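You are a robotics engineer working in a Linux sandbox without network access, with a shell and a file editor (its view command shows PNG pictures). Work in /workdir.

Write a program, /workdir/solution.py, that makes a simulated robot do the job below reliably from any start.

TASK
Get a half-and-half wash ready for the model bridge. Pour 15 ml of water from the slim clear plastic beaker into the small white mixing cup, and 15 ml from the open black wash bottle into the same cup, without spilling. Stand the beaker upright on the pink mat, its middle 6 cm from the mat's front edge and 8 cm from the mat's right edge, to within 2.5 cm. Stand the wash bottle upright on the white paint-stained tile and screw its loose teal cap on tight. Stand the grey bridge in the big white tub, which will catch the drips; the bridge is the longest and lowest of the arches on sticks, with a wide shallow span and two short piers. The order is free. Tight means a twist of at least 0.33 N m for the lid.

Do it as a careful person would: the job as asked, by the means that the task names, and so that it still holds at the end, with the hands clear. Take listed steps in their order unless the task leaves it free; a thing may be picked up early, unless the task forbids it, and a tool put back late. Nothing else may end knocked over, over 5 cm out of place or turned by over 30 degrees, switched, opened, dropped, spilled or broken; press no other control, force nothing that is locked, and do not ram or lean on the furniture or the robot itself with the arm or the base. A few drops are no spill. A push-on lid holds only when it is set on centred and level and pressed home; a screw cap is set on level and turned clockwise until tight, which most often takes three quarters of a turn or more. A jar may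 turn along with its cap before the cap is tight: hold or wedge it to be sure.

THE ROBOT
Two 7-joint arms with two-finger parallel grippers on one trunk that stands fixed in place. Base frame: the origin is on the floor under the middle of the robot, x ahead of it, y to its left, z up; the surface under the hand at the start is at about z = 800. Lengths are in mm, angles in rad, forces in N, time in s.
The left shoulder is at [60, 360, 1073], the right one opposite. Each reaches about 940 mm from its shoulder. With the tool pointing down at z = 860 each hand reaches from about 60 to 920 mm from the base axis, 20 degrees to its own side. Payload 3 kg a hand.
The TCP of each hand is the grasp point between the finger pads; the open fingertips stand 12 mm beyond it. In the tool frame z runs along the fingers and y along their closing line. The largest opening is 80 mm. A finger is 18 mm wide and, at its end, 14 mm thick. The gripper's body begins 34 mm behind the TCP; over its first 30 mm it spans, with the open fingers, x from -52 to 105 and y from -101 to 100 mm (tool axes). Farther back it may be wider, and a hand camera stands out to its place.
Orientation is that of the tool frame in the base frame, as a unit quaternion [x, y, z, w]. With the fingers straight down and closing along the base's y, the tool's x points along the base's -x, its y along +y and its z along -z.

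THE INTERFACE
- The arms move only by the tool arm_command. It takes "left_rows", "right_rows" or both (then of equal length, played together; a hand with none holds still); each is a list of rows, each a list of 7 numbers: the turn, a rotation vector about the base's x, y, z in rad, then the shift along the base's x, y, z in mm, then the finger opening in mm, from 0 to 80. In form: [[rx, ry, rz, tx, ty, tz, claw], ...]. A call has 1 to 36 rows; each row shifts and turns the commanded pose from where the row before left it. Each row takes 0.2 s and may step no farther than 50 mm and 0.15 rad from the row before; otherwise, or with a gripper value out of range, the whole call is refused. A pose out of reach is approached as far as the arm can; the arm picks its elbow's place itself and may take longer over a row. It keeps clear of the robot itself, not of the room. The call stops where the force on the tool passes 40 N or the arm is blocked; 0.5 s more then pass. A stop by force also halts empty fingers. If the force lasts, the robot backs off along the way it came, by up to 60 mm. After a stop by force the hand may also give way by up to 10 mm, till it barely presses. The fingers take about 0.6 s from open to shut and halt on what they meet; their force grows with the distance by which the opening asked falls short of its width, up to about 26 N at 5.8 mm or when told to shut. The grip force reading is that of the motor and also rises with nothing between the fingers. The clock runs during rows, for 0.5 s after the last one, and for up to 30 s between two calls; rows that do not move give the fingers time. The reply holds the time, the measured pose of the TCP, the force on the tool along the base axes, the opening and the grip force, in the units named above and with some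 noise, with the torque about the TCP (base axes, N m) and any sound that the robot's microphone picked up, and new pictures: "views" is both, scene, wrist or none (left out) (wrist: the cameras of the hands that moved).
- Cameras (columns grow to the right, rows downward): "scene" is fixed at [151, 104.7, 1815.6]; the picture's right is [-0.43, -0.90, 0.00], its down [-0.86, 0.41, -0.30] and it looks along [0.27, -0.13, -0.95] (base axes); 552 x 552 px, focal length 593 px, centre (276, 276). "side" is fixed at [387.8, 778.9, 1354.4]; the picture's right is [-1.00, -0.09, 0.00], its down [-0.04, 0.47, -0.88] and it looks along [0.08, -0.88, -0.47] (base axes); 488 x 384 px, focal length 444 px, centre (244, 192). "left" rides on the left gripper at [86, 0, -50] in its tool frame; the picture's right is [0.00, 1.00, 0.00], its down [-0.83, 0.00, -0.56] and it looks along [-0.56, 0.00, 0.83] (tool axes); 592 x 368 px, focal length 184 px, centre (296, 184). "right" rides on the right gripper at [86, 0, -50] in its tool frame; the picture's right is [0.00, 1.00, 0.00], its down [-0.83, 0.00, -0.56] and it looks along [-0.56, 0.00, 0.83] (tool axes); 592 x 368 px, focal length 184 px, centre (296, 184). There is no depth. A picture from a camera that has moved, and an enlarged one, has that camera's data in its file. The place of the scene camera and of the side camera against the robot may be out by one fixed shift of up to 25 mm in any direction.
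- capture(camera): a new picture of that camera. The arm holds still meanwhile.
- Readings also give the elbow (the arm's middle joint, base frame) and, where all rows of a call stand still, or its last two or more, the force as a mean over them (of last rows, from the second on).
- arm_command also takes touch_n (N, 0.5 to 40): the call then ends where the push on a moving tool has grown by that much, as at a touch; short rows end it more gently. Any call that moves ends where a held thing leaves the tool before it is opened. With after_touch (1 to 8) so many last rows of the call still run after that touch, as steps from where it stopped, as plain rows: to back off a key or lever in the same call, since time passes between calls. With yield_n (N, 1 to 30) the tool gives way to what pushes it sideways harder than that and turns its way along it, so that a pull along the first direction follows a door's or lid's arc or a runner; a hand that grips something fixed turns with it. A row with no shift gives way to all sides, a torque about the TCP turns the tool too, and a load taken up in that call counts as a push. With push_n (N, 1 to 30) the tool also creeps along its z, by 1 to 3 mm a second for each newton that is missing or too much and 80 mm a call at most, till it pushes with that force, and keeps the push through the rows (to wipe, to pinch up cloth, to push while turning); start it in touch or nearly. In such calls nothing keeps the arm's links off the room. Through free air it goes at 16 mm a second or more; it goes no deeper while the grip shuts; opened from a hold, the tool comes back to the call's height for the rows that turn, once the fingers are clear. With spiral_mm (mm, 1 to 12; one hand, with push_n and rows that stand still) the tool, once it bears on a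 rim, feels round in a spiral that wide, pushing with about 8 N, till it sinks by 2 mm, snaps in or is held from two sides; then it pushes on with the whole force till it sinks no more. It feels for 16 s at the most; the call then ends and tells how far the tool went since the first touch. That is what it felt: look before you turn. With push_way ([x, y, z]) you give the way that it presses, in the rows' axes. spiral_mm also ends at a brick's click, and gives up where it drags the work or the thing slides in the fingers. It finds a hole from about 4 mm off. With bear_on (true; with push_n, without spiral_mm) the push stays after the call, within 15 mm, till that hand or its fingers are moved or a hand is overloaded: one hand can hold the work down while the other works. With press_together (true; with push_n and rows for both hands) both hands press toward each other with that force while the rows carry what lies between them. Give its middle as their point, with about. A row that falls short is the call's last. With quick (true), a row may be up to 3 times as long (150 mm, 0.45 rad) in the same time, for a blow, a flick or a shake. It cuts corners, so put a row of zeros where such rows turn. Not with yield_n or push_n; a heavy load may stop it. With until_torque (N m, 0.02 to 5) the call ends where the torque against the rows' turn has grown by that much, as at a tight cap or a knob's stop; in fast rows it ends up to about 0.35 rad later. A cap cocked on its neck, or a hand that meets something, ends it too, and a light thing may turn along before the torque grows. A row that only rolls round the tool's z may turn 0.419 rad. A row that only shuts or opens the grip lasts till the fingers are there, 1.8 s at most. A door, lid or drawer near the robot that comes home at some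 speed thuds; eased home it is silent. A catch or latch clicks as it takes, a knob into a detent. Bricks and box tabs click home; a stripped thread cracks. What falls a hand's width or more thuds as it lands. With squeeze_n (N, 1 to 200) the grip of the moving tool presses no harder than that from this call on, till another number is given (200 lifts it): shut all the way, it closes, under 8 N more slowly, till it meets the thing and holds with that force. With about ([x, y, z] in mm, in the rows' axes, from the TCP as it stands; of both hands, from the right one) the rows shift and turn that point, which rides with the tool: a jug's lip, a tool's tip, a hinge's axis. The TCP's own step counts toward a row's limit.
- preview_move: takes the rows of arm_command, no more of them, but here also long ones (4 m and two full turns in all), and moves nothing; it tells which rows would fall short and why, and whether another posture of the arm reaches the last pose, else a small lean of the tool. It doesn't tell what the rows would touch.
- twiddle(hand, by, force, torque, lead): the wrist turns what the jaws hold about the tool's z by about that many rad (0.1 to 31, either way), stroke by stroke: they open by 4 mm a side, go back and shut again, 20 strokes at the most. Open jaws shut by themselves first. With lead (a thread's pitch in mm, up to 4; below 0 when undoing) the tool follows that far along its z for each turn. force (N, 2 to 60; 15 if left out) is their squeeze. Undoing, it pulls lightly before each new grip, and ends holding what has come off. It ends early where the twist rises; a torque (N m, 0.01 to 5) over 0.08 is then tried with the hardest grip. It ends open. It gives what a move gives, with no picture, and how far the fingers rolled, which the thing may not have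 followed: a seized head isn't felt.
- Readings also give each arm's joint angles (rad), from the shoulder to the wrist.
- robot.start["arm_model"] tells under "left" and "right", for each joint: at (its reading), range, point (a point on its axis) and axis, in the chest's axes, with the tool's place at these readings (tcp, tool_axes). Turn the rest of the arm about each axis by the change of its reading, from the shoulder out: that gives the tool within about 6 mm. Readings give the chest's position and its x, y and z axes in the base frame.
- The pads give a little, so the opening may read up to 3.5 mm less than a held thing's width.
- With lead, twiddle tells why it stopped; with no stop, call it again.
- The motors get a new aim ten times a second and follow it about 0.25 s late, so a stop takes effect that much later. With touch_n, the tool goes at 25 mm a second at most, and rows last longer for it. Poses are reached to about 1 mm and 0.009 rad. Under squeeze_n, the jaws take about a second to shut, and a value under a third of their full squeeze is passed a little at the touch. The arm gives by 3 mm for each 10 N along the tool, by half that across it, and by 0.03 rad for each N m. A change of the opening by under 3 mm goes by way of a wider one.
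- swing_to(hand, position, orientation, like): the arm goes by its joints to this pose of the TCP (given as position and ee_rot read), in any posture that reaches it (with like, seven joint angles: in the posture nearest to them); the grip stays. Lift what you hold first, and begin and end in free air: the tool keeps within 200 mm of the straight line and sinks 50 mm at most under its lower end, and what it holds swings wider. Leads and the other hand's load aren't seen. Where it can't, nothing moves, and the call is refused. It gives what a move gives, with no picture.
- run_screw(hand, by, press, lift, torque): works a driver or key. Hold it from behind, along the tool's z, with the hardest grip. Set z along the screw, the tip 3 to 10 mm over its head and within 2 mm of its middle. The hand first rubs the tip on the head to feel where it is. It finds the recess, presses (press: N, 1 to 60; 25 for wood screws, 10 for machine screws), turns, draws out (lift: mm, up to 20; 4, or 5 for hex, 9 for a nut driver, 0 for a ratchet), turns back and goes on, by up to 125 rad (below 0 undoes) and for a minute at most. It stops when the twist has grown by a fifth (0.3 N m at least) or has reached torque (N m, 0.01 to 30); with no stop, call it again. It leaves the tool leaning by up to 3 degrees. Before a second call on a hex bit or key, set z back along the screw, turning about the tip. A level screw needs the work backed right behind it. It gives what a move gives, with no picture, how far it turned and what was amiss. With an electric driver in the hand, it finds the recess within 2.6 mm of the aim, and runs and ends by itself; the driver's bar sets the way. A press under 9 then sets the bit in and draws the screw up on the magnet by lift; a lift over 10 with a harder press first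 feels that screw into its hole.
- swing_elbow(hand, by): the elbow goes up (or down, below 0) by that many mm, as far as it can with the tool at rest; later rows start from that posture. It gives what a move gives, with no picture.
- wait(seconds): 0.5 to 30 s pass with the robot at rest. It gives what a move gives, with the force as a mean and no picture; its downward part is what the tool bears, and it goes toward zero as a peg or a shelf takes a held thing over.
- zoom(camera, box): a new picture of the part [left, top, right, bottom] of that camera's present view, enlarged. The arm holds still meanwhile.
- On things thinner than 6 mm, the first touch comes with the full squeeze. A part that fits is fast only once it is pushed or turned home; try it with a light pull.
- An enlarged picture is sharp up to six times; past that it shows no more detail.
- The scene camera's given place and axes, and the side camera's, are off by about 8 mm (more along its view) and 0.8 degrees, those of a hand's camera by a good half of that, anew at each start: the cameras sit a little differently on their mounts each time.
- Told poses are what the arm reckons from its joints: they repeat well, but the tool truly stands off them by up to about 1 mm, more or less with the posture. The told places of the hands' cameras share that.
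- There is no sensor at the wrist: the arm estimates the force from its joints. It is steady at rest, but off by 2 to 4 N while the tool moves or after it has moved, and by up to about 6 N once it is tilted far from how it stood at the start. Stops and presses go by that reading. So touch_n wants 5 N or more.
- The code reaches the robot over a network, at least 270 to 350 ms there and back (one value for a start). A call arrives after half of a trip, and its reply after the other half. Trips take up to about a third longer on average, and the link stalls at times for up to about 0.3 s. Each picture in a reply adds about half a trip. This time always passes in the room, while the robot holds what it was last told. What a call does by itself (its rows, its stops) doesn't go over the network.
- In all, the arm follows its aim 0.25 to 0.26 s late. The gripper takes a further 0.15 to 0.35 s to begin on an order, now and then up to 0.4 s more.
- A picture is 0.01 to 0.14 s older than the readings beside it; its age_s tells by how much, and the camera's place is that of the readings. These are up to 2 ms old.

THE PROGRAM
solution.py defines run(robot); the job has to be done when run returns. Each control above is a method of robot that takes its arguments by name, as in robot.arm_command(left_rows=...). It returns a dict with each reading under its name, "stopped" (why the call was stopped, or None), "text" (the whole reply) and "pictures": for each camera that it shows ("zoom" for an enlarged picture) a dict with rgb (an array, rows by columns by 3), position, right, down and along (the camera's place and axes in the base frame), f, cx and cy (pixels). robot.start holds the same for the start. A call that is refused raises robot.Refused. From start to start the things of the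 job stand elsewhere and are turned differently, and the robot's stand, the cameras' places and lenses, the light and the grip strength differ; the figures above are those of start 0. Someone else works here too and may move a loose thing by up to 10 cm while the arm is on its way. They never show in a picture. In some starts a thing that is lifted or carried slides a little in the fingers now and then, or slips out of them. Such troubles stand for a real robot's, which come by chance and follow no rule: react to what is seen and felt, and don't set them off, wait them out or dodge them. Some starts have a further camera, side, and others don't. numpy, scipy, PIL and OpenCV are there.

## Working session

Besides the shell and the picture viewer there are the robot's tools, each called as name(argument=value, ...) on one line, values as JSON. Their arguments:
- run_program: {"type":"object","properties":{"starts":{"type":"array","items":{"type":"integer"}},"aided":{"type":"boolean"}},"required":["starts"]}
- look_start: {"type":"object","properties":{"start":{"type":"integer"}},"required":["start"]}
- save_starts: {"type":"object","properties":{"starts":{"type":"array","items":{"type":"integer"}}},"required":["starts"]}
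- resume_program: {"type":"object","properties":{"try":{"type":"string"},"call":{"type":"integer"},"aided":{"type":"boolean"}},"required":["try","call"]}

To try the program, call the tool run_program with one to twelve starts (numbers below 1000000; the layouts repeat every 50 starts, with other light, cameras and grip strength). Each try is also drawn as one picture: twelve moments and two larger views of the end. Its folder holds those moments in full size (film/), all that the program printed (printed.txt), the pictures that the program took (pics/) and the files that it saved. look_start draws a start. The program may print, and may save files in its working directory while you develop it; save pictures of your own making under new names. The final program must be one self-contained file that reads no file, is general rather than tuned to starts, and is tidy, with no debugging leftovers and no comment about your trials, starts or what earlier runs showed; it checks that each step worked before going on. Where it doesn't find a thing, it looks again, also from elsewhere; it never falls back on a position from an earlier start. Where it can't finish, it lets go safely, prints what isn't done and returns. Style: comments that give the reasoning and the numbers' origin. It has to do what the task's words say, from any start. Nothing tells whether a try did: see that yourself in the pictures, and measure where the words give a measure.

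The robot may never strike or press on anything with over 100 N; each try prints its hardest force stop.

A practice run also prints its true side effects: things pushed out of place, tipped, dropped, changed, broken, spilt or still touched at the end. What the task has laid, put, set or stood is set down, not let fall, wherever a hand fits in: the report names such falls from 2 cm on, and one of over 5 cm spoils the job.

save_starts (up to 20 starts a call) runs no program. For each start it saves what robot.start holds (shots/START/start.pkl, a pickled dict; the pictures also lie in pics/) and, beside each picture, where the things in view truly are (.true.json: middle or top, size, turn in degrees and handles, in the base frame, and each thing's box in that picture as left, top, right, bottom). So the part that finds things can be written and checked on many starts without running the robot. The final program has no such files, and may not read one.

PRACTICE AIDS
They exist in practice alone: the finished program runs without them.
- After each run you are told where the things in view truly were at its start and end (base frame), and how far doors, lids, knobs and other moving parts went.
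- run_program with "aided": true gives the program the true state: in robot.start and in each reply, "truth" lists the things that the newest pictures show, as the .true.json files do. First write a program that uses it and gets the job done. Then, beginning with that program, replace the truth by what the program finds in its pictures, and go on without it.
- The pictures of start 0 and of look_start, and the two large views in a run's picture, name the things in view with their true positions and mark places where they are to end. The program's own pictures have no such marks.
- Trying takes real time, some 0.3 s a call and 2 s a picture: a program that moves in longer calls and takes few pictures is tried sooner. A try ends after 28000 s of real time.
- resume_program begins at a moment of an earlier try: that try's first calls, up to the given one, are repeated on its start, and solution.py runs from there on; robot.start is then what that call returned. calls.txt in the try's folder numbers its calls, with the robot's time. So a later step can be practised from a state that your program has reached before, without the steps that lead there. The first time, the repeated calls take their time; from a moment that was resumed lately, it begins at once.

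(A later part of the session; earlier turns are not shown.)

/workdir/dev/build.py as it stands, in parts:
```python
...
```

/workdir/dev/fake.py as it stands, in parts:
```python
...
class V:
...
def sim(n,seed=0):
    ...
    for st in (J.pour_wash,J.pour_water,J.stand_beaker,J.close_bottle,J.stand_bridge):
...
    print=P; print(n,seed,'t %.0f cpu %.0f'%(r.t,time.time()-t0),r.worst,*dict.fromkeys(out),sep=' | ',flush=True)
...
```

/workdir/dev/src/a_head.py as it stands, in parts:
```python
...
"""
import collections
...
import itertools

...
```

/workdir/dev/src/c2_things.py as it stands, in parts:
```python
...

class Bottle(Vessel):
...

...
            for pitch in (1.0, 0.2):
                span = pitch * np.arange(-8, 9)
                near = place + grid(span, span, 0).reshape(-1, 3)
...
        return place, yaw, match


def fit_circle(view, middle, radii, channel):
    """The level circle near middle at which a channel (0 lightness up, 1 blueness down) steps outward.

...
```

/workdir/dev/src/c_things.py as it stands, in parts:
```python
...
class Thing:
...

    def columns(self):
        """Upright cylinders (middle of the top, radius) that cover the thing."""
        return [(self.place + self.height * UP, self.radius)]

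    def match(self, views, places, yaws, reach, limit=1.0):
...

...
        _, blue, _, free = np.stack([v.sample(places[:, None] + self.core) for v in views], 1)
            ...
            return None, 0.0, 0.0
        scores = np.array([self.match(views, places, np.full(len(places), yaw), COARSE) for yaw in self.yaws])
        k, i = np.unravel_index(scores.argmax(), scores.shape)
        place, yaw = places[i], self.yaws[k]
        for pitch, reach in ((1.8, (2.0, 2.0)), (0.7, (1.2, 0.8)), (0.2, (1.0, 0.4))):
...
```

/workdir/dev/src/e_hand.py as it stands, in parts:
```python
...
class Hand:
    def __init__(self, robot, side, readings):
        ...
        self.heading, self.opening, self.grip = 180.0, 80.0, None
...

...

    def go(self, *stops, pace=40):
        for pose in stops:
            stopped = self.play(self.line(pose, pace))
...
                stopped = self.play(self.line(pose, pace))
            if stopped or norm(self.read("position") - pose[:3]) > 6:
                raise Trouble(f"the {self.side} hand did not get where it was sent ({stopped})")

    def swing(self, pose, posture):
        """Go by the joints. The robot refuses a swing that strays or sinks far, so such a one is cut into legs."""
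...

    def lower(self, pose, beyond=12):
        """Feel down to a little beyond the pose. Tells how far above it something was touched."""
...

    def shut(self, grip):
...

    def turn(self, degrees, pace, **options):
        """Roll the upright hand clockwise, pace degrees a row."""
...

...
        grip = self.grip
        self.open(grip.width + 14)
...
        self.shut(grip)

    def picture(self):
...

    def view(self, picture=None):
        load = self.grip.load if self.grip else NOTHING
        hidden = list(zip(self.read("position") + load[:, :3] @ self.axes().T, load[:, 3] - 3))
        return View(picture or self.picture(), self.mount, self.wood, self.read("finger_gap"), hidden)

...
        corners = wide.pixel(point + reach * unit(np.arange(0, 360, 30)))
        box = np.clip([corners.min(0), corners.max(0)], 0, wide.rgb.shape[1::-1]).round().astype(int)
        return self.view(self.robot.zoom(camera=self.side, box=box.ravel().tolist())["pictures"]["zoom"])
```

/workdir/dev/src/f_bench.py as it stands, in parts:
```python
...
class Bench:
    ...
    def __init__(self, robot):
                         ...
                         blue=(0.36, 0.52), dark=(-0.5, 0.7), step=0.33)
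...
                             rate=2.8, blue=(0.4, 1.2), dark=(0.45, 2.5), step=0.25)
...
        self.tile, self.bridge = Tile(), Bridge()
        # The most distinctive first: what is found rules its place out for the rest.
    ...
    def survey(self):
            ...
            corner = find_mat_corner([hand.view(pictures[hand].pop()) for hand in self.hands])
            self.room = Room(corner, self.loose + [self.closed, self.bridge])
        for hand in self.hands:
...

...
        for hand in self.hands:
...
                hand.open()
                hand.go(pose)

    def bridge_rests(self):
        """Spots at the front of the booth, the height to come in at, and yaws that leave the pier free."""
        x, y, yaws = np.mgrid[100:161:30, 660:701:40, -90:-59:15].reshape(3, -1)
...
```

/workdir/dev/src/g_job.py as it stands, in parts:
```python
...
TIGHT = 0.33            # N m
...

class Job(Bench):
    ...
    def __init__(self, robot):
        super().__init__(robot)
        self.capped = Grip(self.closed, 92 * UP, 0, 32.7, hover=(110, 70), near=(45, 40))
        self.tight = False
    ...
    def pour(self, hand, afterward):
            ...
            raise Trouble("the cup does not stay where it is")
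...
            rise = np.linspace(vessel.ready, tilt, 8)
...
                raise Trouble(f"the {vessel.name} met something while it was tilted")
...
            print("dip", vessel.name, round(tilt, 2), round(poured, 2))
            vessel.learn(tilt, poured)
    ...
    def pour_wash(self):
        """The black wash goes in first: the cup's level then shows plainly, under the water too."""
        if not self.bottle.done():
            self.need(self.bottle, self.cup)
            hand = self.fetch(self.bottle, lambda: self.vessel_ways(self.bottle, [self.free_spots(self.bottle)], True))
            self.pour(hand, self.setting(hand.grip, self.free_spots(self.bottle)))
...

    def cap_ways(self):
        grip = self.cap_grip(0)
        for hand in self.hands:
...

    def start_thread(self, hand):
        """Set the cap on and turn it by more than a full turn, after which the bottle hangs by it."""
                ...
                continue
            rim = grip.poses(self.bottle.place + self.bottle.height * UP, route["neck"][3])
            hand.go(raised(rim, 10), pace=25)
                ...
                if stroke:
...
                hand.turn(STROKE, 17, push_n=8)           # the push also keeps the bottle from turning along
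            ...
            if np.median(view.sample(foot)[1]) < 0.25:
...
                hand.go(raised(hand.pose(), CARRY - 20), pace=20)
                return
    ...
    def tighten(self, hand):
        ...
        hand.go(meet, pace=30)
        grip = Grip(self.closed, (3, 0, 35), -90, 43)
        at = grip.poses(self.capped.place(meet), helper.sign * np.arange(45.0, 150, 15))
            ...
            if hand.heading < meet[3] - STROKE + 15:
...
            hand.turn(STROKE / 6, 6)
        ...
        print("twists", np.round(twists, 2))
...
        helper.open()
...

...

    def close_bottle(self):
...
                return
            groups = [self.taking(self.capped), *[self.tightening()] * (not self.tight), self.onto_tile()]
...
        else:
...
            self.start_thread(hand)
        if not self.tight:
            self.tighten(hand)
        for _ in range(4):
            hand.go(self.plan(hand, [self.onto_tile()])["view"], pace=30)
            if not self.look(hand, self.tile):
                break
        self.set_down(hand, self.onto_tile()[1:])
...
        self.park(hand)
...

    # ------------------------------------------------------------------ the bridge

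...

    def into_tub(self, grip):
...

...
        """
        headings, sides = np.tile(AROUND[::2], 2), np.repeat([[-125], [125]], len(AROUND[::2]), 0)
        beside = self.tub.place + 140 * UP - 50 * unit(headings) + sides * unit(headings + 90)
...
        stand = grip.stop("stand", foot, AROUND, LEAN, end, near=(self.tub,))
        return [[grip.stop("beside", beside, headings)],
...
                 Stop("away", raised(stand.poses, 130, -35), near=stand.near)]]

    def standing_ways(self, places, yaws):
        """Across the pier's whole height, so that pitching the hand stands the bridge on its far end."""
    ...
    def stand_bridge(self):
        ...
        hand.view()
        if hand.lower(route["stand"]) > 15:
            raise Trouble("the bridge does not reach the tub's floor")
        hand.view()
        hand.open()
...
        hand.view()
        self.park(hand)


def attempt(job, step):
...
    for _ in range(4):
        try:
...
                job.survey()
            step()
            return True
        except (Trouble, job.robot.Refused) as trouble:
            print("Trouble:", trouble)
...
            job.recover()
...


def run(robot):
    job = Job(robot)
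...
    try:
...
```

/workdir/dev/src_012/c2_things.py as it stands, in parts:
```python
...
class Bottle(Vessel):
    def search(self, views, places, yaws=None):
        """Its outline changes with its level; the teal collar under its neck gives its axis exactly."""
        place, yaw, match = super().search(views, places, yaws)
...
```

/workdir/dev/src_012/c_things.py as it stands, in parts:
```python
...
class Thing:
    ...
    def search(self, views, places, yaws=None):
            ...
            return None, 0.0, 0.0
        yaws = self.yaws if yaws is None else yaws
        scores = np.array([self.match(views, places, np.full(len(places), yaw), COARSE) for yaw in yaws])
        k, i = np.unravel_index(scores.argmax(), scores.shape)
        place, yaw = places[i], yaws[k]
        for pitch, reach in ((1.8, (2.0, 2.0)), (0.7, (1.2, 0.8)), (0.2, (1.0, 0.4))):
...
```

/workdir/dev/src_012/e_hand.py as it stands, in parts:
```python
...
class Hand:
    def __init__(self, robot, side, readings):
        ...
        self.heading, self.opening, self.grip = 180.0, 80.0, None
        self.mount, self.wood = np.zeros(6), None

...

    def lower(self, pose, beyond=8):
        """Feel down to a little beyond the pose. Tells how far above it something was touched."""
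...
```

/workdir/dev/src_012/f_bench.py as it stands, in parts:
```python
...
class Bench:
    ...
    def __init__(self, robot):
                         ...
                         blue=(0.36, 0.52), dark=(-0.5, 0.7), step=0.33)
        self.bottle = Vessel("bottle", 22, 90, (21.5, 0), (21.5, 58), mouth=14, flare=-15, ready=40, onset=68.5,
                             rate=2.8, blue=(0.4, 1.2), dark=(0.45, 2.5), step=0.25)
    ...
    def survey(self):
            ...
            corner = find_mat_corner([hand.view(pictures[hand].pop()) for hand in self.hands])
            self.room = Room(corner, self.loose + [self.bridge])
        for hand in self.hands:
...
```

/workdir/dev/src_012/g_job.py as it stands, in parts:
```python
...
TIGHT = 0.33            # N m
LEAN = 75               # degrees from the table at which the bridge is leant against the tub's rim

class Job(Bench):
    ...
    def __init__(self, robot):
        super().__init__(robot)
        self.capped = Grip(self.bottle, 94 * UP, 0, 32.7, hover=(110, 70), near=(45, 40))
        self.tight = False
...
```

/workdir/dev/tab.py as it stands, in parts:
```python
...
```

```bash
cd /workdir/dev; cat > ed.py <<'E'
def sub(f,a,b,count=1):
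    f='/workdir/dev/'+f; s=open(f).read(); assert s.count(a)>=1,(f,a); assert count!=1 or s.count(a)==1,(f,a,s.count(a))
    open(f,'w').write(s.replace(a,b))
def between(f,a,b,new):
    f='/workdir/dev/'+f; s=open(f).read(); i=s.index(a); j=s.index(b,i) if b else len(s)
    open(f,'w').write(s[:i]+new+s[j:])
E
cp -r src src_012; python3 - <<'E'
from ed import *
between('src/c2_things.py','class Bottle(Vessel):','def fit_circle','''class Bottle(Vessel):
    COLLAR = np.vstack([r * unit(np.arange(0, 360, 10)) for r in (14.8, 16.2)]) + 73.5 * UP

    def search(self, views, places):
        """Its outline changes with its level; from close by, the teal collar under its neck gives its axis."""
        place, yaw, match = super().search(views, places)
        if match > 0 and len(views) == 1 and norm(views[0].origin - place) < 320:
            for pitch in (1.0, 0.2):
                span = pitch * np.arange(-8, 9)
                near = place + grid(span, span, 0).reshape(-1, 3)
                _, blue, _, free = views[0].sample(near[:, None] + self.COLLAR)
                place = near[(blue @ free.min(0) - 0.01 * norm(near - place)).argmax()]
        return place, yaw, match


''')
sub('src/c_things.py','''places, yaws=None):
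        """The best of these places and yaws, refined, and its match."""''','''places):
        """The best of these places, refined, with its yaw and its match."""''')
sub('src/c_things.py','''        yaws = self.yaws if yaws is None else yaws
''','')
sub('src/c_things.py','for yaw in yaws])','for yaw in self.yaws])')
sub('src/c_things.py','places[i], yaws[k]','places[i], self.yaws[k]')
sub('src/c2_things.py','''    def columns(self):
''','''    def columns(self):
        if self.stood:                      # its pier and stick stand out of the tub
            return [(self.place + 140 * UP, 110)]
''')
# hand
between('src/e_hand.py','    def go(self','    def swing(','''    def go(self, *stops, pace=40):
        for pose in stops:
            stopped = self.play(self.line(pose, pace))
            # Rows count from the arm's aim, which a touch or a push leaves off the measured pose.
            if not stopped and norm(self.read("position") - pose[:3]) > 2.5:
                stopped = self.play(self.line(pose, pace))
            if stopped or norm(self.read("position") - pose[:3]) > 6:
                raise Trouble(f"the {self.side} hand did not get where it was sent ({stopped})")

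''')
sub('src/e_hand.py','beyond=8','beyond=12')
between('src/e_hand.py','    def shut(','    def turn(','''    def shut(self, grip):
        self.opening, self.grip = 0, grip
        self.command(np.zeros((4, 6)))

''')
between('src/e_hand.py','    def grip_anew(',None,'''    def grip_anew(self, pose):
        """Let go of the cap, turn to that pose and grip again."""
        grip = self.grip
        self.open(grip.width + 14)
        self.turn(self.pose()[3] - pose[3], 23)
        self.go(pose)
        self.shut(grip)

    def picture(self):
        self.latest = self.robot.capture(camera=self.side)["pictures"][self.side]
        return self.latest

    def view(self, picture=None):
        load = self.grip.load if self.grip else NOTHING
        hidden = list(zip(self.read("position") + load[:, :3] @ self.axes().T, load[:, 3] - 3))
        return View(picture or self.picture(), self.mount, self.wood, self.read("finger_gap"), hidden)

    def close_up(self, point, reach):
        """An enlarged view of what lies within reach of the point, from the pose of the latest picture."""
        wide = self.view(self.latest)
        corners = wide.pixel(point + reach * unit(np.arange(0, 360, 30)))
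        box = np.clip([corners.min(0), corners.max(0)], 0, wide.rgb.shape[1::-1]).round().astype(int)
        return self.view(self.robot.zoom(camera=self.side, box=box.ravel().tolist())["pictures"]["zoom"])
''')
sub('src/e_hand.py','self.mount, self.wood = np.zeros(6), None','self.mount, self.wood, self.latest = np.zeros(6), None, None')
# bench
between('src/f_bench.py','        self.bottle = Vessel(','        self.tile, self.bridge =','''        self.bottle = Bottle("bottle", 22, 90, (21.5, 0), (21.5, 58), mouth=14, flare=-15, ready=40, onset=68.8,
                             rate=2.8, blue=(0.4, 1.2), dark=(0.45, 2.5), step=0.25)
        self.beaker = Vessel("beaker", 27.5, 72, (23, 0), (25, 47), mouth=27.5, flare=3, ready=30, onset=45.5,
                             rate=2.3, blue=(0.2, 0.55), dark=(-1, 0.4), step=0.22)
        self.closed = Round("capped bottle", 22, 92, (17, 73), (17, 92), blue=(0.75, 1.4), dark=(-0.6, 2), step=0.4)
''')
sub('src/f_bench.py','self.loose + [self.bridge])','self.loose + [self.closed, self.bridge])')
between('src/f_bench.py','    def bridge_rests','    """Spots at','''    def let_go(self):
        """The last resort: feel straight down with whatever is held, open and draw back."""
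        for hand in self.hands:
            with contextlib.suppress(Trouble, self.robot.Refused):
                pose = hand.pose()
                if hand.grip and hand.held() is not self.other(hand).held():
                    hand.lower(np.r_[pose[:2], TABLE + 25, pose[3:]])
                hand.open()
                hand.go(pose)

    def bridge_rests(self):
    ''')
sub('src/a_head.py','import collections\n','import collections\nimport contextlib\n')
# job
sub('src/g_job.py',"LEAN = 75               # degrees from the table at which the bridge is leant against the tub's rim",
 "LEAN = 57               # degrees from the table: the flattest that keeps the fingers above the tub's rim")
sub('src/g_job.py','Grip(self.bottle, 94 * UP, 0, 32.7','Grip(self.closed, 92 * UP, 0, 32.7')
between('src/g_job.py','        wide, before = hand.view()','            print("dip"','''        before = self.bottle.poured + self.beaker.poured - vessel.poured
        for dip in range(8):
            # What is in the cup can't be taken out. So the first dip only feels out how the vessel
            # sits in the fingers, and the others aim a little short.
            tilt = vessel.tilt_for((0.9 if dip else 0.4) * (MEASURE - vessel.poured))
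            rise = np.linspace(vessel.ready, tilt, 8)
            path = self.tilted(grip, heading, np.r_[rise, np.full(10, tilt), rise[-2::-1], np.full(5, vessel.ready)])
            if hand.play(path):
                hand.go(raised(path[-1], 10))
                raise Trouble(f"the {vessel.name} met something while it was tilted")
            poured = read_level(hand.close_up(self.cup.place + CUP_HEIGHT * UP, 32), self.cup) - before
''')
sub('src/g_job.py','''        if not self.bottle.done():
            raise Moved("the wash has to be in the cup first")
''','')
between('src/g_job.py','            # The teal collar under','            rim = grip.poses','')
sub('src/g_job.py','hand.grip_anew(rim[3])','hand.grip_anew(np.r_[rim[:2], hand.pose()[2], rim[3:]])')
between('src/g_job.py','                self.loose.remove(self.cap)','                hand.go(raised(hand.pose(), CARRY - 20)','''                self.loose = [self.tub, self.tile, self.closed, self.cup, self.beaker]
                self.cap.place, self.bottle.place, self.closed.seen, hand.grip = None, None, True, self.capped
''')
sub('src/g_job.py','Grip(self.bottle, (3, 0, 35), -90, 43)','Grip(self.closed, (3, 0, 35), -90, 43)')
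sub('src/g_job.py','hand.grip_anew(meet[3])','hand.grip_anew(meet)')
sub('src/g_job.py','hand.grip_anew(meet[3] - STROKE)','hand.grip_anew(meet - [0, 0, 0, STROKE, 0])')
between('src/g_job.py','    def close_bottle(','    # ------------------------------------------------------------------ the bridge','''    def on_tile(self):
        return norm((self.closed.place - self.tile.place)[:2]) < 25

    def close_bottle(self):
        if self.closed in self.loose:
            self.need(self.closed, self.tile)
            if self.tight and self.on_tile():
                return
            groups = [self.taking(self.capped), *[self.tightening()] * (not self.tight), self.onto_tile()]
            hand = self.take(self.closed, ((hand, self.capped, groups) for hand in self.hands))
        else:
            self.need(self.cap, self.bottle, self.tile)
            hand = self.fetch(self.cap, self.cap_ways)
            self.start_thread(hand)
        if not self.tight:
            self.tighten(hand)
        for _ in range(4):
            hand.go(self.plan(hand, [self.onto_tile()])["view"], pace=30)
            if not self.look(hand, self.tile):
                break
        self.set_down(hand, self.onto_tile()[1:])
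        self.look(hand, self.closed)
        self.park(hand)
        if not (self.tight and self.on_tile()):
            raise Trouble("the bottle is not on the tile" if self.tight else "the cap did not come tight")

''')
sub('src/g_job.py','''    def start_thread(self''','''    def cap_ways(self):
        grip = self.cap_grip(0)
        for hand in self.hands:
            yield hand, grip, [self.taking(grip, 125), self.seating(grip), self.tightening(), self.onto_tile()]

    def start_thread(self''')
between('src/g_job.py','    def into_tub(','    def standing_ways','''    def into_tub(self, grip):
        """A look past the bridge, then down with its far end.

        That goes close to one wall, where it can't slide, so that the bridge leans across the tub onto the rim.
        """
        headings, sides = np.tile(AROUND[::2], 2), np.repeat([[-125], [125]], len(AROUND[::2]), 0)
        beside = self.tub.place + 140 * UP - 50 * unit(headings) + sides * unit(headings + 90)
        foot, end = self.tub.place + 18 * unit(AROUND) + 2 * UP, (Bridge.END, 0, 0)
        stand = grip.stop("stand", foot, AROUND, LEAN, end, near=(self.tub,))
        return [[grip.stop("beside", beside, headings)],
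                [grip.stop("hang", foot + CARRY * UP, AROUND, LEAN, end), stand,
                 Stop("leave", raised(stand.poses, 50, -25), near=stand.near),
                 Stop("away", raised(stand.poses, 130, -35), near=stand.near)]]

''')
between('src/g_job.py','''        hand.go(route["inside"]''',None,'''        if hand.lower(route["stand"]) > 15:
            raise Trouble("the bridge does not reach the tub's floor")
        hand.view()
        hand.open()
        self.bridge.place, self.bridge.stood = self.tub.place, True
        hand.go(route["leave"], route["away"], pace=20)
        hand.view()
        self.park(hand)


def attempt(job, step):
    """Try a step up to four times, clearing up and looking afresh in between. Tells whether it worked."""
    lost = False
    for _ in range(4):
        try:
            if lost or not job.calibrated:
                job.survey()
            step()
            return True
        except (Trouble, job.robot.Refused) as trouble:
            print("Trouble:", trouble)
            lost = not isinstance(trouble, Moved)
            job.recover()
    return False


def run(robot):
    job = Job(robot)
    undone = {job.pour_wash: "pour 15 ml from the wash bottle",
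              job.pour_water: "pour 15 ml of water",
              job.stand_beaker: "stand the beaker on the mat",
              job.close_bottle: "cap the bottle and stand it on the tile",
              job.stand_bridge: "stand the bridge in the tub"}
    try:
        for step in list(undone):
            # Without the wash in the cup, the water can't be measured.
            if (step != job.pour_water or job.bottle.done()) and attempt(job, step):
                del undone[step]
    except (Trouble, robot.Refused) as trouble:
        print("Giving up:", trouble)
        job.let_go()
    for name in undone.values():
        print("Not done:", name)
''')
E
cat > wrap.py <<'E'


# ---- development wrapper
import pickle as _pk, time as _time, sys as _sys
np.set_printoptions(precision=1, suppress=True, linewidth=200)
_NAMES={'slop tub':'tub','palette tile':'tile','wash bottle':'bottle','mixing cup':'cup','water beaker':'beaker','lid':'cap','low model bridge arch':'bridge'}
_MID={'bottle':(0,0,45),'capped bottle':(0,0,45),'beaker':(0,0,36),'cap':(0,0,8),'bridge':(37,-31,3)}
class _Rec:
    def __init__(s, r):
        s._r=r; s.Refused=r.Refused; s.start=dict(r.start); s.n=0; s.truth={}; s.job=None; s.log=open('log.txt','w')
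        if STATE: s.start['arm_model']=STATE['model']; s.n=STATE['n']
        s.upd(s.start)
    def upd(s,r):
        t=r.get('truth') or []
        if isinstance(t,dict): t=t.get('things',[])
        s.new={x['name']:x for x in t if not (x['name']=='mixing cup' and x['centre'][2]>822 and x['centre'][0]>640)}
        s.chg=[n for n,x in s.new.items() if n in _NAMES and (n not in s.truth or norm(np.array(x['centre'])-s.truth[n]['centre'])>1.5 or x.get('tilt')!=s.truth[n].get('tilt'))]
        s.truth.update(s.new)
    def __getattr__(s,name):
        f=getattr(s._r,name)
        def call(**kw):
            fr=_sys._getframe(1); st=[]
            while fr and fr.f_code.co_name not in('attempt','run'): st.append(fr.f_code.co_name); fr=fr.f_back
            r=f(**kw); s.n+=1; s.upd(r); J=s.job
            h=kw.get('hand') or kw.get('camera') or ('left' if 'left_rows' in kw else 'right'); H=J.hands[h=='right']
            o=[s.n,'/'.join([x for x in st[::-1] if x not in('play','command','view')][-3:]),h[0],r.get('time') or '']
            if h+'_position' in r and name not in('capture','zoom'):
                o+=[r[h+'_position'],'q',np.round(r[h+'_joint angles'],2).tolist(),'F',r[h+'_force'],'T',r['left_ft_torque'][2],r['right_ft_torque'][2],'g',r[h+'_finger_gap'],r[h+'_grip_force'],(r['stopped'] or '').replace('the force on the tool changed by as much as was asked','touch').split('; the commanded')[0]]
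                o+=[l for l in r['text'].split('\n') if 'sound' in l or 'hear' in l]
            for c,P in (r.get('pictures') or {}).items():
                _pk.dump(dict(P,truth=dict(s.truth),new=list(s.new),side=h,mount=H.mount,wood=H.wood,where=st[::-1],state={k:v for k,v in H.readings.items() if k not in('pictures','arm_model','truth')},
                    known={t.name:(t.place,t.yaw) for t in J.loose+[J.bridge]},corner=J.room and J.room.corner,grip=H.grip and (H.grip.thing.name,H.grip.point,H.grip.pitch,H.grip.turn,H.grip.load)),open('p%03d.pkl'%s.n,'wb'))
                for n,x in s.new.items():
                    if H.grip and _NAMES.get(n)==H.grip.thing.name.split()[-1]:
                        p=H.pose(); g=H.grip
                        o+=['HELD',aim(g.turn,g.pitch)@((x['centre']-p[:3])@H.axes()-g.in_tool(np.array(_MID[g.thing.name]))),'tilt %s/%.0f'%(x.get('tilt'),g.pitch-p[4])]
                        if n in s.chg: s.chg.remove(n)
            o+=['%s%s%s/%s'%(_NAMES[n].upper(),np.int32(s.new[n]['centre']),s.new[n].get('yaw'),s.new[n].get('tilt')) for n in s.chg]
            print(*o,file=s.log,flush=True)
            return r
        return call
_init=Job.__init__
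def _i(self,robot):
    robot.job=self; _init(self,robot)
    if STATE:
        for n,v in STATE['things'].items(): vars(getattr(self,n)).update({k:v[k] for k in('place','yaw','seen','poured','stood') if k in v})
        if self.bottle.poured: self.cup.blue,self.cup.dark=STATE['things']['cup']['blue'],STATE['things']['cup']['dark']
        every=self.loose+[self.closed,self.bridge]
        self.loose=[t for n in STATE['loose'] for t in every if t.name==n]; self.tight=STATE['tight']
        self.room=Room(STATE['corner'],every); self.calibrated=True; self.surveys=1
        for h,v in zip(self.hands,STATE['hands']): vars(h).update(v)
Job.__init__=_i
_search=Thing.search
def _s(self,views,places):
    p,y,m=_search(self,views,places); t=[x for n,x in _R.truth.items() if _NAMES.get(n)==self.name.split()[-1]]
    print('    search',self.name,len(views),len(places),p,'%.0f %.2f'%(y,m),'err',(p-t[0]['centre'])[:2] if t and p is not None else '',file=_R.log,flush=True); return p,y,m
Thing.search=_s
_plan=Planner.plan
def _p(self,groups,swing=False):
    t=_time.process_time(); c,r=_plan(self,groups,swing)
    print('    plan',self.hand.side,[g[0].name for g in groups],'%.0f %.1fs'%(c,_time.process_time()-t),r and [r[g[0].name][3:].round().tolist() for g in groups],file=_R.log,flush=True); return c,r
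Planner.plan=_p
def _save(job):
    _pk.dump(dict(n=_R.n,things={n:vars(getattr(job,n)) for n in [*_NAMES.values(),'closed']},loose=[t.name for t in job.loose],corner=job.room and job.room.corner,tight=job.tight,model=_R.start['arm_model'],
        hands=[dict(mount=h.mount,wood=h.wood,heading=h.heading,opening=h.opening) for h in job.hands]),open('state%03d.pkl'%_R.n,'wb'))
_survey=Job.survey
def survey(job): _survey(job); _save(job)
Job.survey=survey
def _side(job):
    P=_R.start.get('pictures',{}).get('side')
    for t in (job.bottle,job.beaker,job.cup) if P else ():
        d=np.array([P[k] for k in('right','down','along')])@(t.place+t.height/2*UP-P['position'])
        u=np.array([P['cx'],P['cy']])+P['f']*d[:2]/d[2]
        try: Z=_R._r.zoom(camera='side',box=[int(u[0]-40),int(u[1]-40),int(u[0]+40),int(u[1]+40)])['pictures']['zoom']
        except _R.Refused: continue
        _R.n+=1; _pk.dump(dict(Z,place=t.place),open('z_%s.pkl'%t.name,'wb'))
_attempt=attempt
def _a(job,step):
    if step.__name__ in SKIP: return True
    r=_attempt(job,step)
    if step.__name__=='pour_water': _side(job)
    _save(job); print('--',step.__name__,_R.n,job.hands[0].readings['time'],file=_R.log); return r
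attempt=_a
SKIP=(); STATE=None
_run=run
def run(robot):
    global _R
    _R=_Rec(robot); _run(_R)
E
python3 - <<'E'
from ed import *
sub('fake.py',"if attempt(J,st): out.append","if not attempt(J,st): out.append")
E
(python3 fake.py "range(0,12)" 1 > /tmp/f1.txt 2>&1 &  python3 fake.py "range(12,24)" 1 > /tmp/f2.txt 2>&1; wait); cat /tmp/f1.txt /tmp/f2.txt | cut -c1-220
```

```text
0 | 1 | t 303 cpu 13 | (0.26, 'pour_wash')
1 | 1 | t 310 cpu 14 | (0.23, 'take')
2 | 1 | t 311 cpu 14 | (0.11, 'pour_wash')
3 | 1 | t 347 cpu 17 | (0.27, 'pour_water') | room:cap
4 | 1 | t 312 cpu 16 | (0.34, 'draw_bridge_out')
5 | 1 | t 320 cpu 14 | (0.26, 'attempt')
6 | 1 | t 312 cpu 12 | (0.24, 'pour_wash')
7 | 1 | t 328 cpu 30 | (0.14, 'pour')
8 | 1 | t 316 cpu 14 | (0.35, 'stand_bridge')
9 | 1 | t 302 cpu 15 | (0.24, 'attempt')
10 | 1 | t 338 cpu 19 | (0.19, 'take') | room:cap
Traceback (most recent call last):
  File "/workdir/dev/fake.py", line 61, in <module>
    for n in eval(sys.argv[1]): sim(n,int(sys.argv[2]))
                                ~~~^^^^^^^^^^^^^^^^^^^^
  File "/workdir/dev/fake.py", line 57, in sim
    if not attempt(J,st): out.append('FAILED '+st.__name__)
           ~~~~~~~^^^^^^
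  File "<string>", line 1425, in attempt
  File "<string>", line 1213, in pour_water
  File "<string>", line 1057, in set_down
  File "<string>", line 762, in go
  File "<string>", line 735, in play
  File "<string>", line 743, in command
  File "/workdir/dev/fake.py", line 21, in arm_command
    assert norm(r[:3])<=(0.419 if roll else .15),r
           ^^^^^^^^^^^^^^^^^^^^^^^^^^^^^^^^^^^^^
AssertionError: [-0.04  0.25  0.04  2.01  0.98  5.42 80.  ]
12 | 1 | t 308 cpu 12 | (0.2, 'stand_bridge')
13 | 1 | t 314 cpu 13 | (0.14, 'stand_bridge')
14 | 1 | t 307 cpu 16 | (0.31, 'take')
15 | 1 | t 305 cpu 13 | (0.33, 'take')
16 | 1 | t 315 cpu 15 | (0.28, 'stand_bridge')
17 | 1 | t 317 cpu 25 | (0.1, 'pour_water')
18 | 1 | t 320 cpu 14 | (0.16, 'pour_wash')
19 | 1 | t 319 cpu 23 | (0.14, 'pour_water')
20 | 1 | t 307 cpu 11 | (0.26, 'take')
21 | 1 | t 311 cpu 13 | (0.31, 'stand_bridge')
22 | 1 | t 307 cpu 15 | (0.32, 'grip_anew')
23 | 1 | t 312 cpu 14 | (0.24, 'take')
```

```bash
cd /workdir/dev; python3 build.py wrap.py; sed -i 's/    for n in eval(sys.argv\[1\]): sim(n,int(sys.argv\[2\]))/    for n in eval(sys.argv[1]):\n        try: sim(n,int(sys.argv[2]))\n        except Exception as e: import builtins; print=builtins.print; print(n,sys.argv[2],"EXC",repr(e)[:150],flush=True)/' fake.py; (nice python3 fake.py "range(24,50)" 1; nice python3 fake.py "range(0,50)" 2) > /tmp/f3.txt 2>&1 &
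```

```text
1538 lines
```

run_program(starts=[103,111,122,135], aided=true)

```text
start 103: the program ran to its end; ended at 561 s after 230 calls; force stops 0; side effects: none; picture: runs/015_start103/film.png
truly, at the start (base frame, mm): water beaker middle [382.0, -531.0, 836.0], turned 14.0 degrees; mixing cup middle [349.0, -181.0, 821.0], turned -143.0 degrees; craft mat middle [850.0, -30.0, 792.0], turned -90.0 degrees; wash bottle middle [317.0, 54.0, 845.0], turned -42.0 degrees; palette tile middle [435.0, -56.0, 803.0], turned 27.0 degrees; low model bridge arch middle [821.0, 109.0, 810.0], turned -104.0 degrees; slop tub middle [463.0, 117.0, 840.0], turned 107.0 degrees; flat paintbrush middle [705.0, -390.0, 806.0], turned 86.0 degrees; lid middle [370.0, 120.0, 808.0], turned -90.0 degrees; left-hand brick wing wall middle [645.0, -224.0, 806.0], turned -87.0 degrees; mixing cup middle [760.0, -440.0, 823.0], turned -70.0 degrees; right-hand brick wing wall middle [640.0, -154.0, 806.0], turned -93.0 degrees; left-hand brick wing wall middle [792.0, -238.0, 806.0], turned -92.0 degrees; right-hand stone wing wall middle [645.0, -82.0, 806.0], turned -88.0 degrees; rinse jar middle [810.0, -570.0, 842.0], turned -90.0 degrees; right-hand stone wing wall middle [790.0, -173.0, 806.0], turned -87.0 degrees
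truly, at the end (base frame, mm): water beaker middle [611.0, -421.0, 838.0], turned 22.0 degrees; mixing cup middle [349.0, -181.0, 821.0], turned -143.0 degrees; craft mat middle [850.0, -30.0, 792.0], turned -90.0 degrees; wash bottle middle [471.0, -250.0, 845.0], turned -54.0 degrees; palette tile middle [435.0, -56.0, 803.0], turned 27.0 degrees; low model bridge arch middle [419.0, 113.0, 860.0], turned -44.0 degrees; slop tub middle [463.0, 116.0, 840.0], turned 108.0 degrees; small spray bottle trigger middle [651.0, 800.0, 980.0], turned to -0.0 degrees (shut 0.0, open 20.0); small spray bottle middle [620.0, 800.0, 912.0], turned -180.0 degrees
truly, parts that move: booth fan switch turns from -24 (shut) to 24 (open) degrees: -24 at the start, -24 to -24 on the way, -24 at the end; booth light switch turns from -24 (shut) to 24 (open) degrees: 24 at the start, 24 to 24 on the way, 24 at the end; airbrush trigger slides from 0 (shut) to 4 (open) mm: -0 at the start, -0 to -0 on the way, -0 at the end; small spray bottle trigger turns from 0 (shut) to 20 (open) degrees: -0 at the start, -0 to -0 on the way, -0 at the end
dip bottle 72.98 9.29
dip bottle 74.42 13.5
dip bottle 74.26 14.1
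dip bottle 74.66 15.16
dip beaker 50.59 -15.16
dip beaker 58.51 20.31
seat -0.10000000000002274
stroke [   0.4   -1.5    0.  -134.4   -0.1]
Trouble: the cap is not between the fingers
Trouble: the cap is not where it was
Trouble: the cap is not in sight
Trouble: the cap is not where it was
Not done: cap the bottle and stand it on the tile

start 111: the program ran to its end; ended at 768 s after 332 calls; force stops 0; side effects: none; picture: runs/015_start111/film.png
truly, at the start (base frame, mm): water beaker middle [416.0, -155.0, 836.0], turned -80.0 degrees; mixing cup middle [305.0, -362.0, 821.0], turned 155.0 degrees; craft mat middle [800.0, -30.0, 792.0], turned -90.0 degrees; wash bottle middle [461.0, 114.0, 845.0], turned -51.0 degrees; palette tile middle [304.0, -96.0, 803.0], turned -73.0 degrees; low model bridge arch middle [771.0, 109.0, 810.0], turned -104.0 degrees; slop tub middle [297.0, 341.0, 840.0], turned -124.0 degrees; booth fan switch middle [706.0, 92.0, 1181.0], turned to -24.0 degrees (shut -24.0, open 24.0); booth light switch middle [720.0, 38.0, 1181.0], turned to 24.0 degrees (shut -24.0, open 24.0); left-hand brick wing wall middle [595.0, -224.0, 806.0], turned -87.0 degrees; right-hand brick wing wall middle [590.0, -154.0, 806.0], turned -93.0 degrees; lid middle [320.0, 120.0, 808.0], turned -90.0 degrees; right-hand stone wing wall middle [595.0, -82.0, 806.0], turned -88.0 degrees; flat paintbrush middle [655.0, -390.0, 806.0], turned 86.0 degrees; airbrush trigger middle [617.0, 500.0, 893.0], slid to -0.0 (shut 0.0, open 4.0); left-hand stone wing wall middle [687.0, 335.0, 811.0], turned -85.0 degrees
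truly, at the end (base frame, mm): water beaker middle [558.0, -419.0, 838.0], turned 85.0 degrees; mixing cup middle [305.0, -362.0, 821.0], turned 155.0 degrees; craft mat middle [800.0, -30.0, 792.0], turned -90.0 degrees; wash bottle middle [303.0, -98.0, 852.0], turned 135.0 degrees; palette tile middle [304.0, -96.0, 803.0], turned -73.0 degrees; low model bridge arch middle [594.0, 154.0, 810.0], turned -60.0 degrees; slop tub middle [297.0, 341.0, 840.0], turned -124.0 degrees; small spray bottle trigger middle [601.0, 800.0, 980.0], turned to -0.0 degrees (shut 0.0, open 20.0); small spray bottle middle [570.0, 800.0, 912.0], turned -180.0 degrees; sponge middle [545.0, 600.0, 816.0]
truly, parts that move: booth fan switch turns from -24 (shut) to 24 (open) degrees: -24 at the start, -24 to -24 on the way, -24 at the end; booth light switch turns from -24 (shut) to 24 (open) degrees: 24 at the start, 24 to 24 on the way, 24 at the end; airbrush trigger slides from 0 (shut) to 4 (open) mm: -0 at the start, -0 to -0 on the way, -0 at the end; small spray bottle trigger turns from 0 (shut) to 20 (open) degrees: -0 at the start, -0 to -0 on the way, -0 at the end
dip bottle 72.98 8.08
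dip bottle 75.02 13.34
dip bottle 74.83 14.01
dip bottle 75.25 15.23
dip beaker 50.59 -15.23
dip beaker 58.51 19.56
Trouble: the beaker is not where it was
seat 1.3999999999999773
stroke [  -0.1    0.    -7.9 -134.8   -0.2]
stroke [   1.     0.    -8.8 -135.     0.3]
stroke [   1.6   -0.7  -10.6 -135.3   -0. ]
foot -0.048985276
twists [0.1 0.3 0.6 0.5]
Trouble: the tub is not where it was
Trouble: the tub is not where it was
Trouble: the tub is not where it was
Trouble: the tub is not where it was
Not done: stand the bridge in the tub

start 122: the program ran to its end; ended at 466 s after 198 calls; force stops 0; side effects: none; picture: runs/015_start122/film.png
truly, at the start (base frame, mm): water beaker middle [327.0, -455.0, 836.0], turned -43.0 degrees; mixing cup middle [512.0, -201.0, 821.0], turned 110.0 degrees; craft mat middle [850.0, 20.0, 792.0], turned -90.0 degrees; wash bottle middle [396.0, -127.0, 845.0], turned -90.0 degrees; palette tile middle [359.0, 74.0, 803.0], turned 153.0 degrees; low model bridge arch middle [821.0, 159.0, 810.0], turned -104.0 degrees; slop tub middle [446.0, 451.0, 840.0], turned -1.0 degrees; booth fan switch middle [756.0, 142.0, 1181.0], turned to -24.0 degrees (shut -24.0, open 24.0); booth light switch middle [770.0, 88.0, 1181.0], turned to 24.0 degrees (shut -24.0, open 24.0); flat paintbrush middle [705.0, -340.0, 806.0], turned 86.0 degrees; left-hand brick wing wall middle [645.0, -174.0, 806.0], turned -87.0 degrees; mixing cup middle [760.0, -390.0, 823.0], turned -70.0 degrees; right-hand stone wing wall middle [645.0, -32.0, 806.0], turned -88.0 degrees; right-hand brick wing wall middle [640.0, -104.0, 806.0], turned -93.0 degrees; left-hand brick wing wall middle [782.0, 324.0, 811.0], turned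 -121.0 degrees
truly, at the end (base frame, mm): water beaker middle [609.0, -369.0, 838.0], turned -132.0 degrees; mixing cup middle [512.0, -201.0, 821.0], turned 110.0 degrees; craft mat middle [850.0, 20.0, 792.0], turned -90.0 degrees; wash bottle middle [359.0, 75.0, 852.0], turned -121.0 degrees; palette tile middle [359.0, 74.0, 803.0], turned 153.0 degrees; low model bridge arch middle [485.0, 436.0, 860.0], turned 105.0 degrees; slop tub middle [446.0, 456.0, 840.0], turned 1.0 degrees; sponge middle [595.0, 650.0, 816.0]
truly, parts that move: booth fan switch turns from -24 (shut) to 24 (open) degrees: -24 at the start, -24 to -24 on the way, -24 at the end; booth light switch turns from -24 (shut) to 24 (open) degrees: 24 at the start, 24 to 24 on the way, 24 at the end; airbrush trigger slides from 0 (shut) to 4 (open) mm: -0 at the start, -0 to -0 on the way, -0 at the end; compressor switch turns from -24 (shut) to 24 (open) degrees: -24 at the start, -24 to -24 on the way, -24 at the end
Trouble: the bottle is not where it was
dip bottle 72.98 6.96
dip bottle 75.59 12.76
dip bottle 75.66 14.64
dip beaker 50.59 -14.64
dip beaker 58.51 22.82
seat -9.399999999999977
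stroke [   0.3   -0.8  -11.1 -135.1   -0.1]
stroke [   1.    -0.4  -11.8 -135.     0. ]
stroke [   0.2   -1.   -12.4 -135.2   -0.1]
foot -0.07717909
twists [0.5 0.5]

start 135: the program ran to its end; ended at 495 s after 208 calls; force stops 0; side effects: none; picture: runs/015_start135/film.png
truly, at the start (base frame, mm): water beaker middle [419.0, -282.0, 836.0], turned -29.0 degrees; mixing cup middle [354.0, -179.0, 821.0], turned -148.0 degrees; craft mat middle [850.0, 20.0, 792.0], turned -90.0 degrees; wash bottle middle [511.0, -227.0, 845.0], turned -20.0 degrees; palette tile middle [356.0, -58.0, 803.0], turned 8.0 degrees; low model bridge arch middle [821.0, 159.0, 810.0], turned -104.0 degrees; slop tub middle [494.0, 207.0, 840.0], turned 110.0 degrees; right-hand stone wing wall middle [645.0, -32.0, 806.0], turned -88.0 degrees; lid middle [370.0, 170.0, 808.0], turned -90.0 degrees; right-hand brick wing wall middle [640.0, -104.0, 806.0], turned -93.0 degrees; left-hand brick wing wall middle [782.0, 324.0, 811.0], turned -121.0 degrees; left-hand stone wing wall middle [789.0, -27.0, 806.0], turned -94.0 degrees; flat paintbrush middle [705.0, -340.0, 806.0], turned 86.0 degrees; left-hand stone wing wall middle [737.0, 385.0, 811.0], turned -85.0 degrees; left-hand brick wing wall middle [645.0, -174.0, 806.0], turned -87.0 degrees; mixing cup middle [760.0, -390.0, 823.0], turned -70.0 degrees
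truly, at the end (base frame, mm): water beaker middle [611.0, -369.0, 838.0], turned -89.0 degrees; mixing cup middle [354.0, -179.0, 821.0], turned -148.0 degrees; craft mat middle [850.0, 20.0, 792.0], turned -90.0 degrees; wash bottle middle [349.0, -54.0, 852.0], turned 166.0 degrees; palette tile middle [356.0, -58.0, 803.0], turned 8.0 degrees; low model bridge arch middle [499.0, 247.0, 860.0], turned -150.0 degrees; slop tub middle [491.0, 205.0, 840.0], turned 110.0 degrees; sponge middle [595.0, 650.0, 816.0]
truly, parts that move: airbrush trigger slides from 0 (shut) to 4 (open) mm: -0 at the start, -0 to -0 on the way, -0 at the end; small spray bottle trigger turns from 0 (shut) to 20 (open) degrees: -0 at the start, -0 to -0 on the way, -0 at the end
Trouble: the bottle is not where it was
Trouble: the bottle is not where it was
Trouble: the bottle is not where it was
Trouble: the bottle is not where it was
seat -10.600000000000023
stroke [  -0.    -1.   -12.  -134.5   -0.3]
stroke [   0.3   -1.6  -13.1 -135.4    0. ]
stroke [   0.5   -1.1  -13.1 -135.1   -0.3]
foot -0.089800045
twists [0.3 0.6 0.8]
Not done: pour 15 ml from the wash bottle
Not done: pour 15 ml of water
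```

```bash
cd /workdir; F=""; for s in 103 111 122; do for n in $(grep "pour/close_up" runs/015_start$s/log.txt | cut -d' ' -f1 | sed -n '1p;$p' ) $(grep "pour/close_up" runs/015_start$s/log.txt | cut -d' ' -f1 | tail -3 | head -2); do F="$F runs/015_start$s/p$(printf %03d $n).pkl"; done; done; python3 dev/mont.py z 4 0.8 $F; cat /tmp/f3.txt | awk 'NF>13 || /EXC/' | cut -c1-200; wc -l /tmp/f3.txt
```

```text
37 | 2 | t 440 cpu 62 | (0.23, 'stand_bridge') | the right hand has no clear way to its stop 'above' | room:beaker | there is no room to handle the beaker | FAILED stand_beaker
76 /tmp/f3.txt
```

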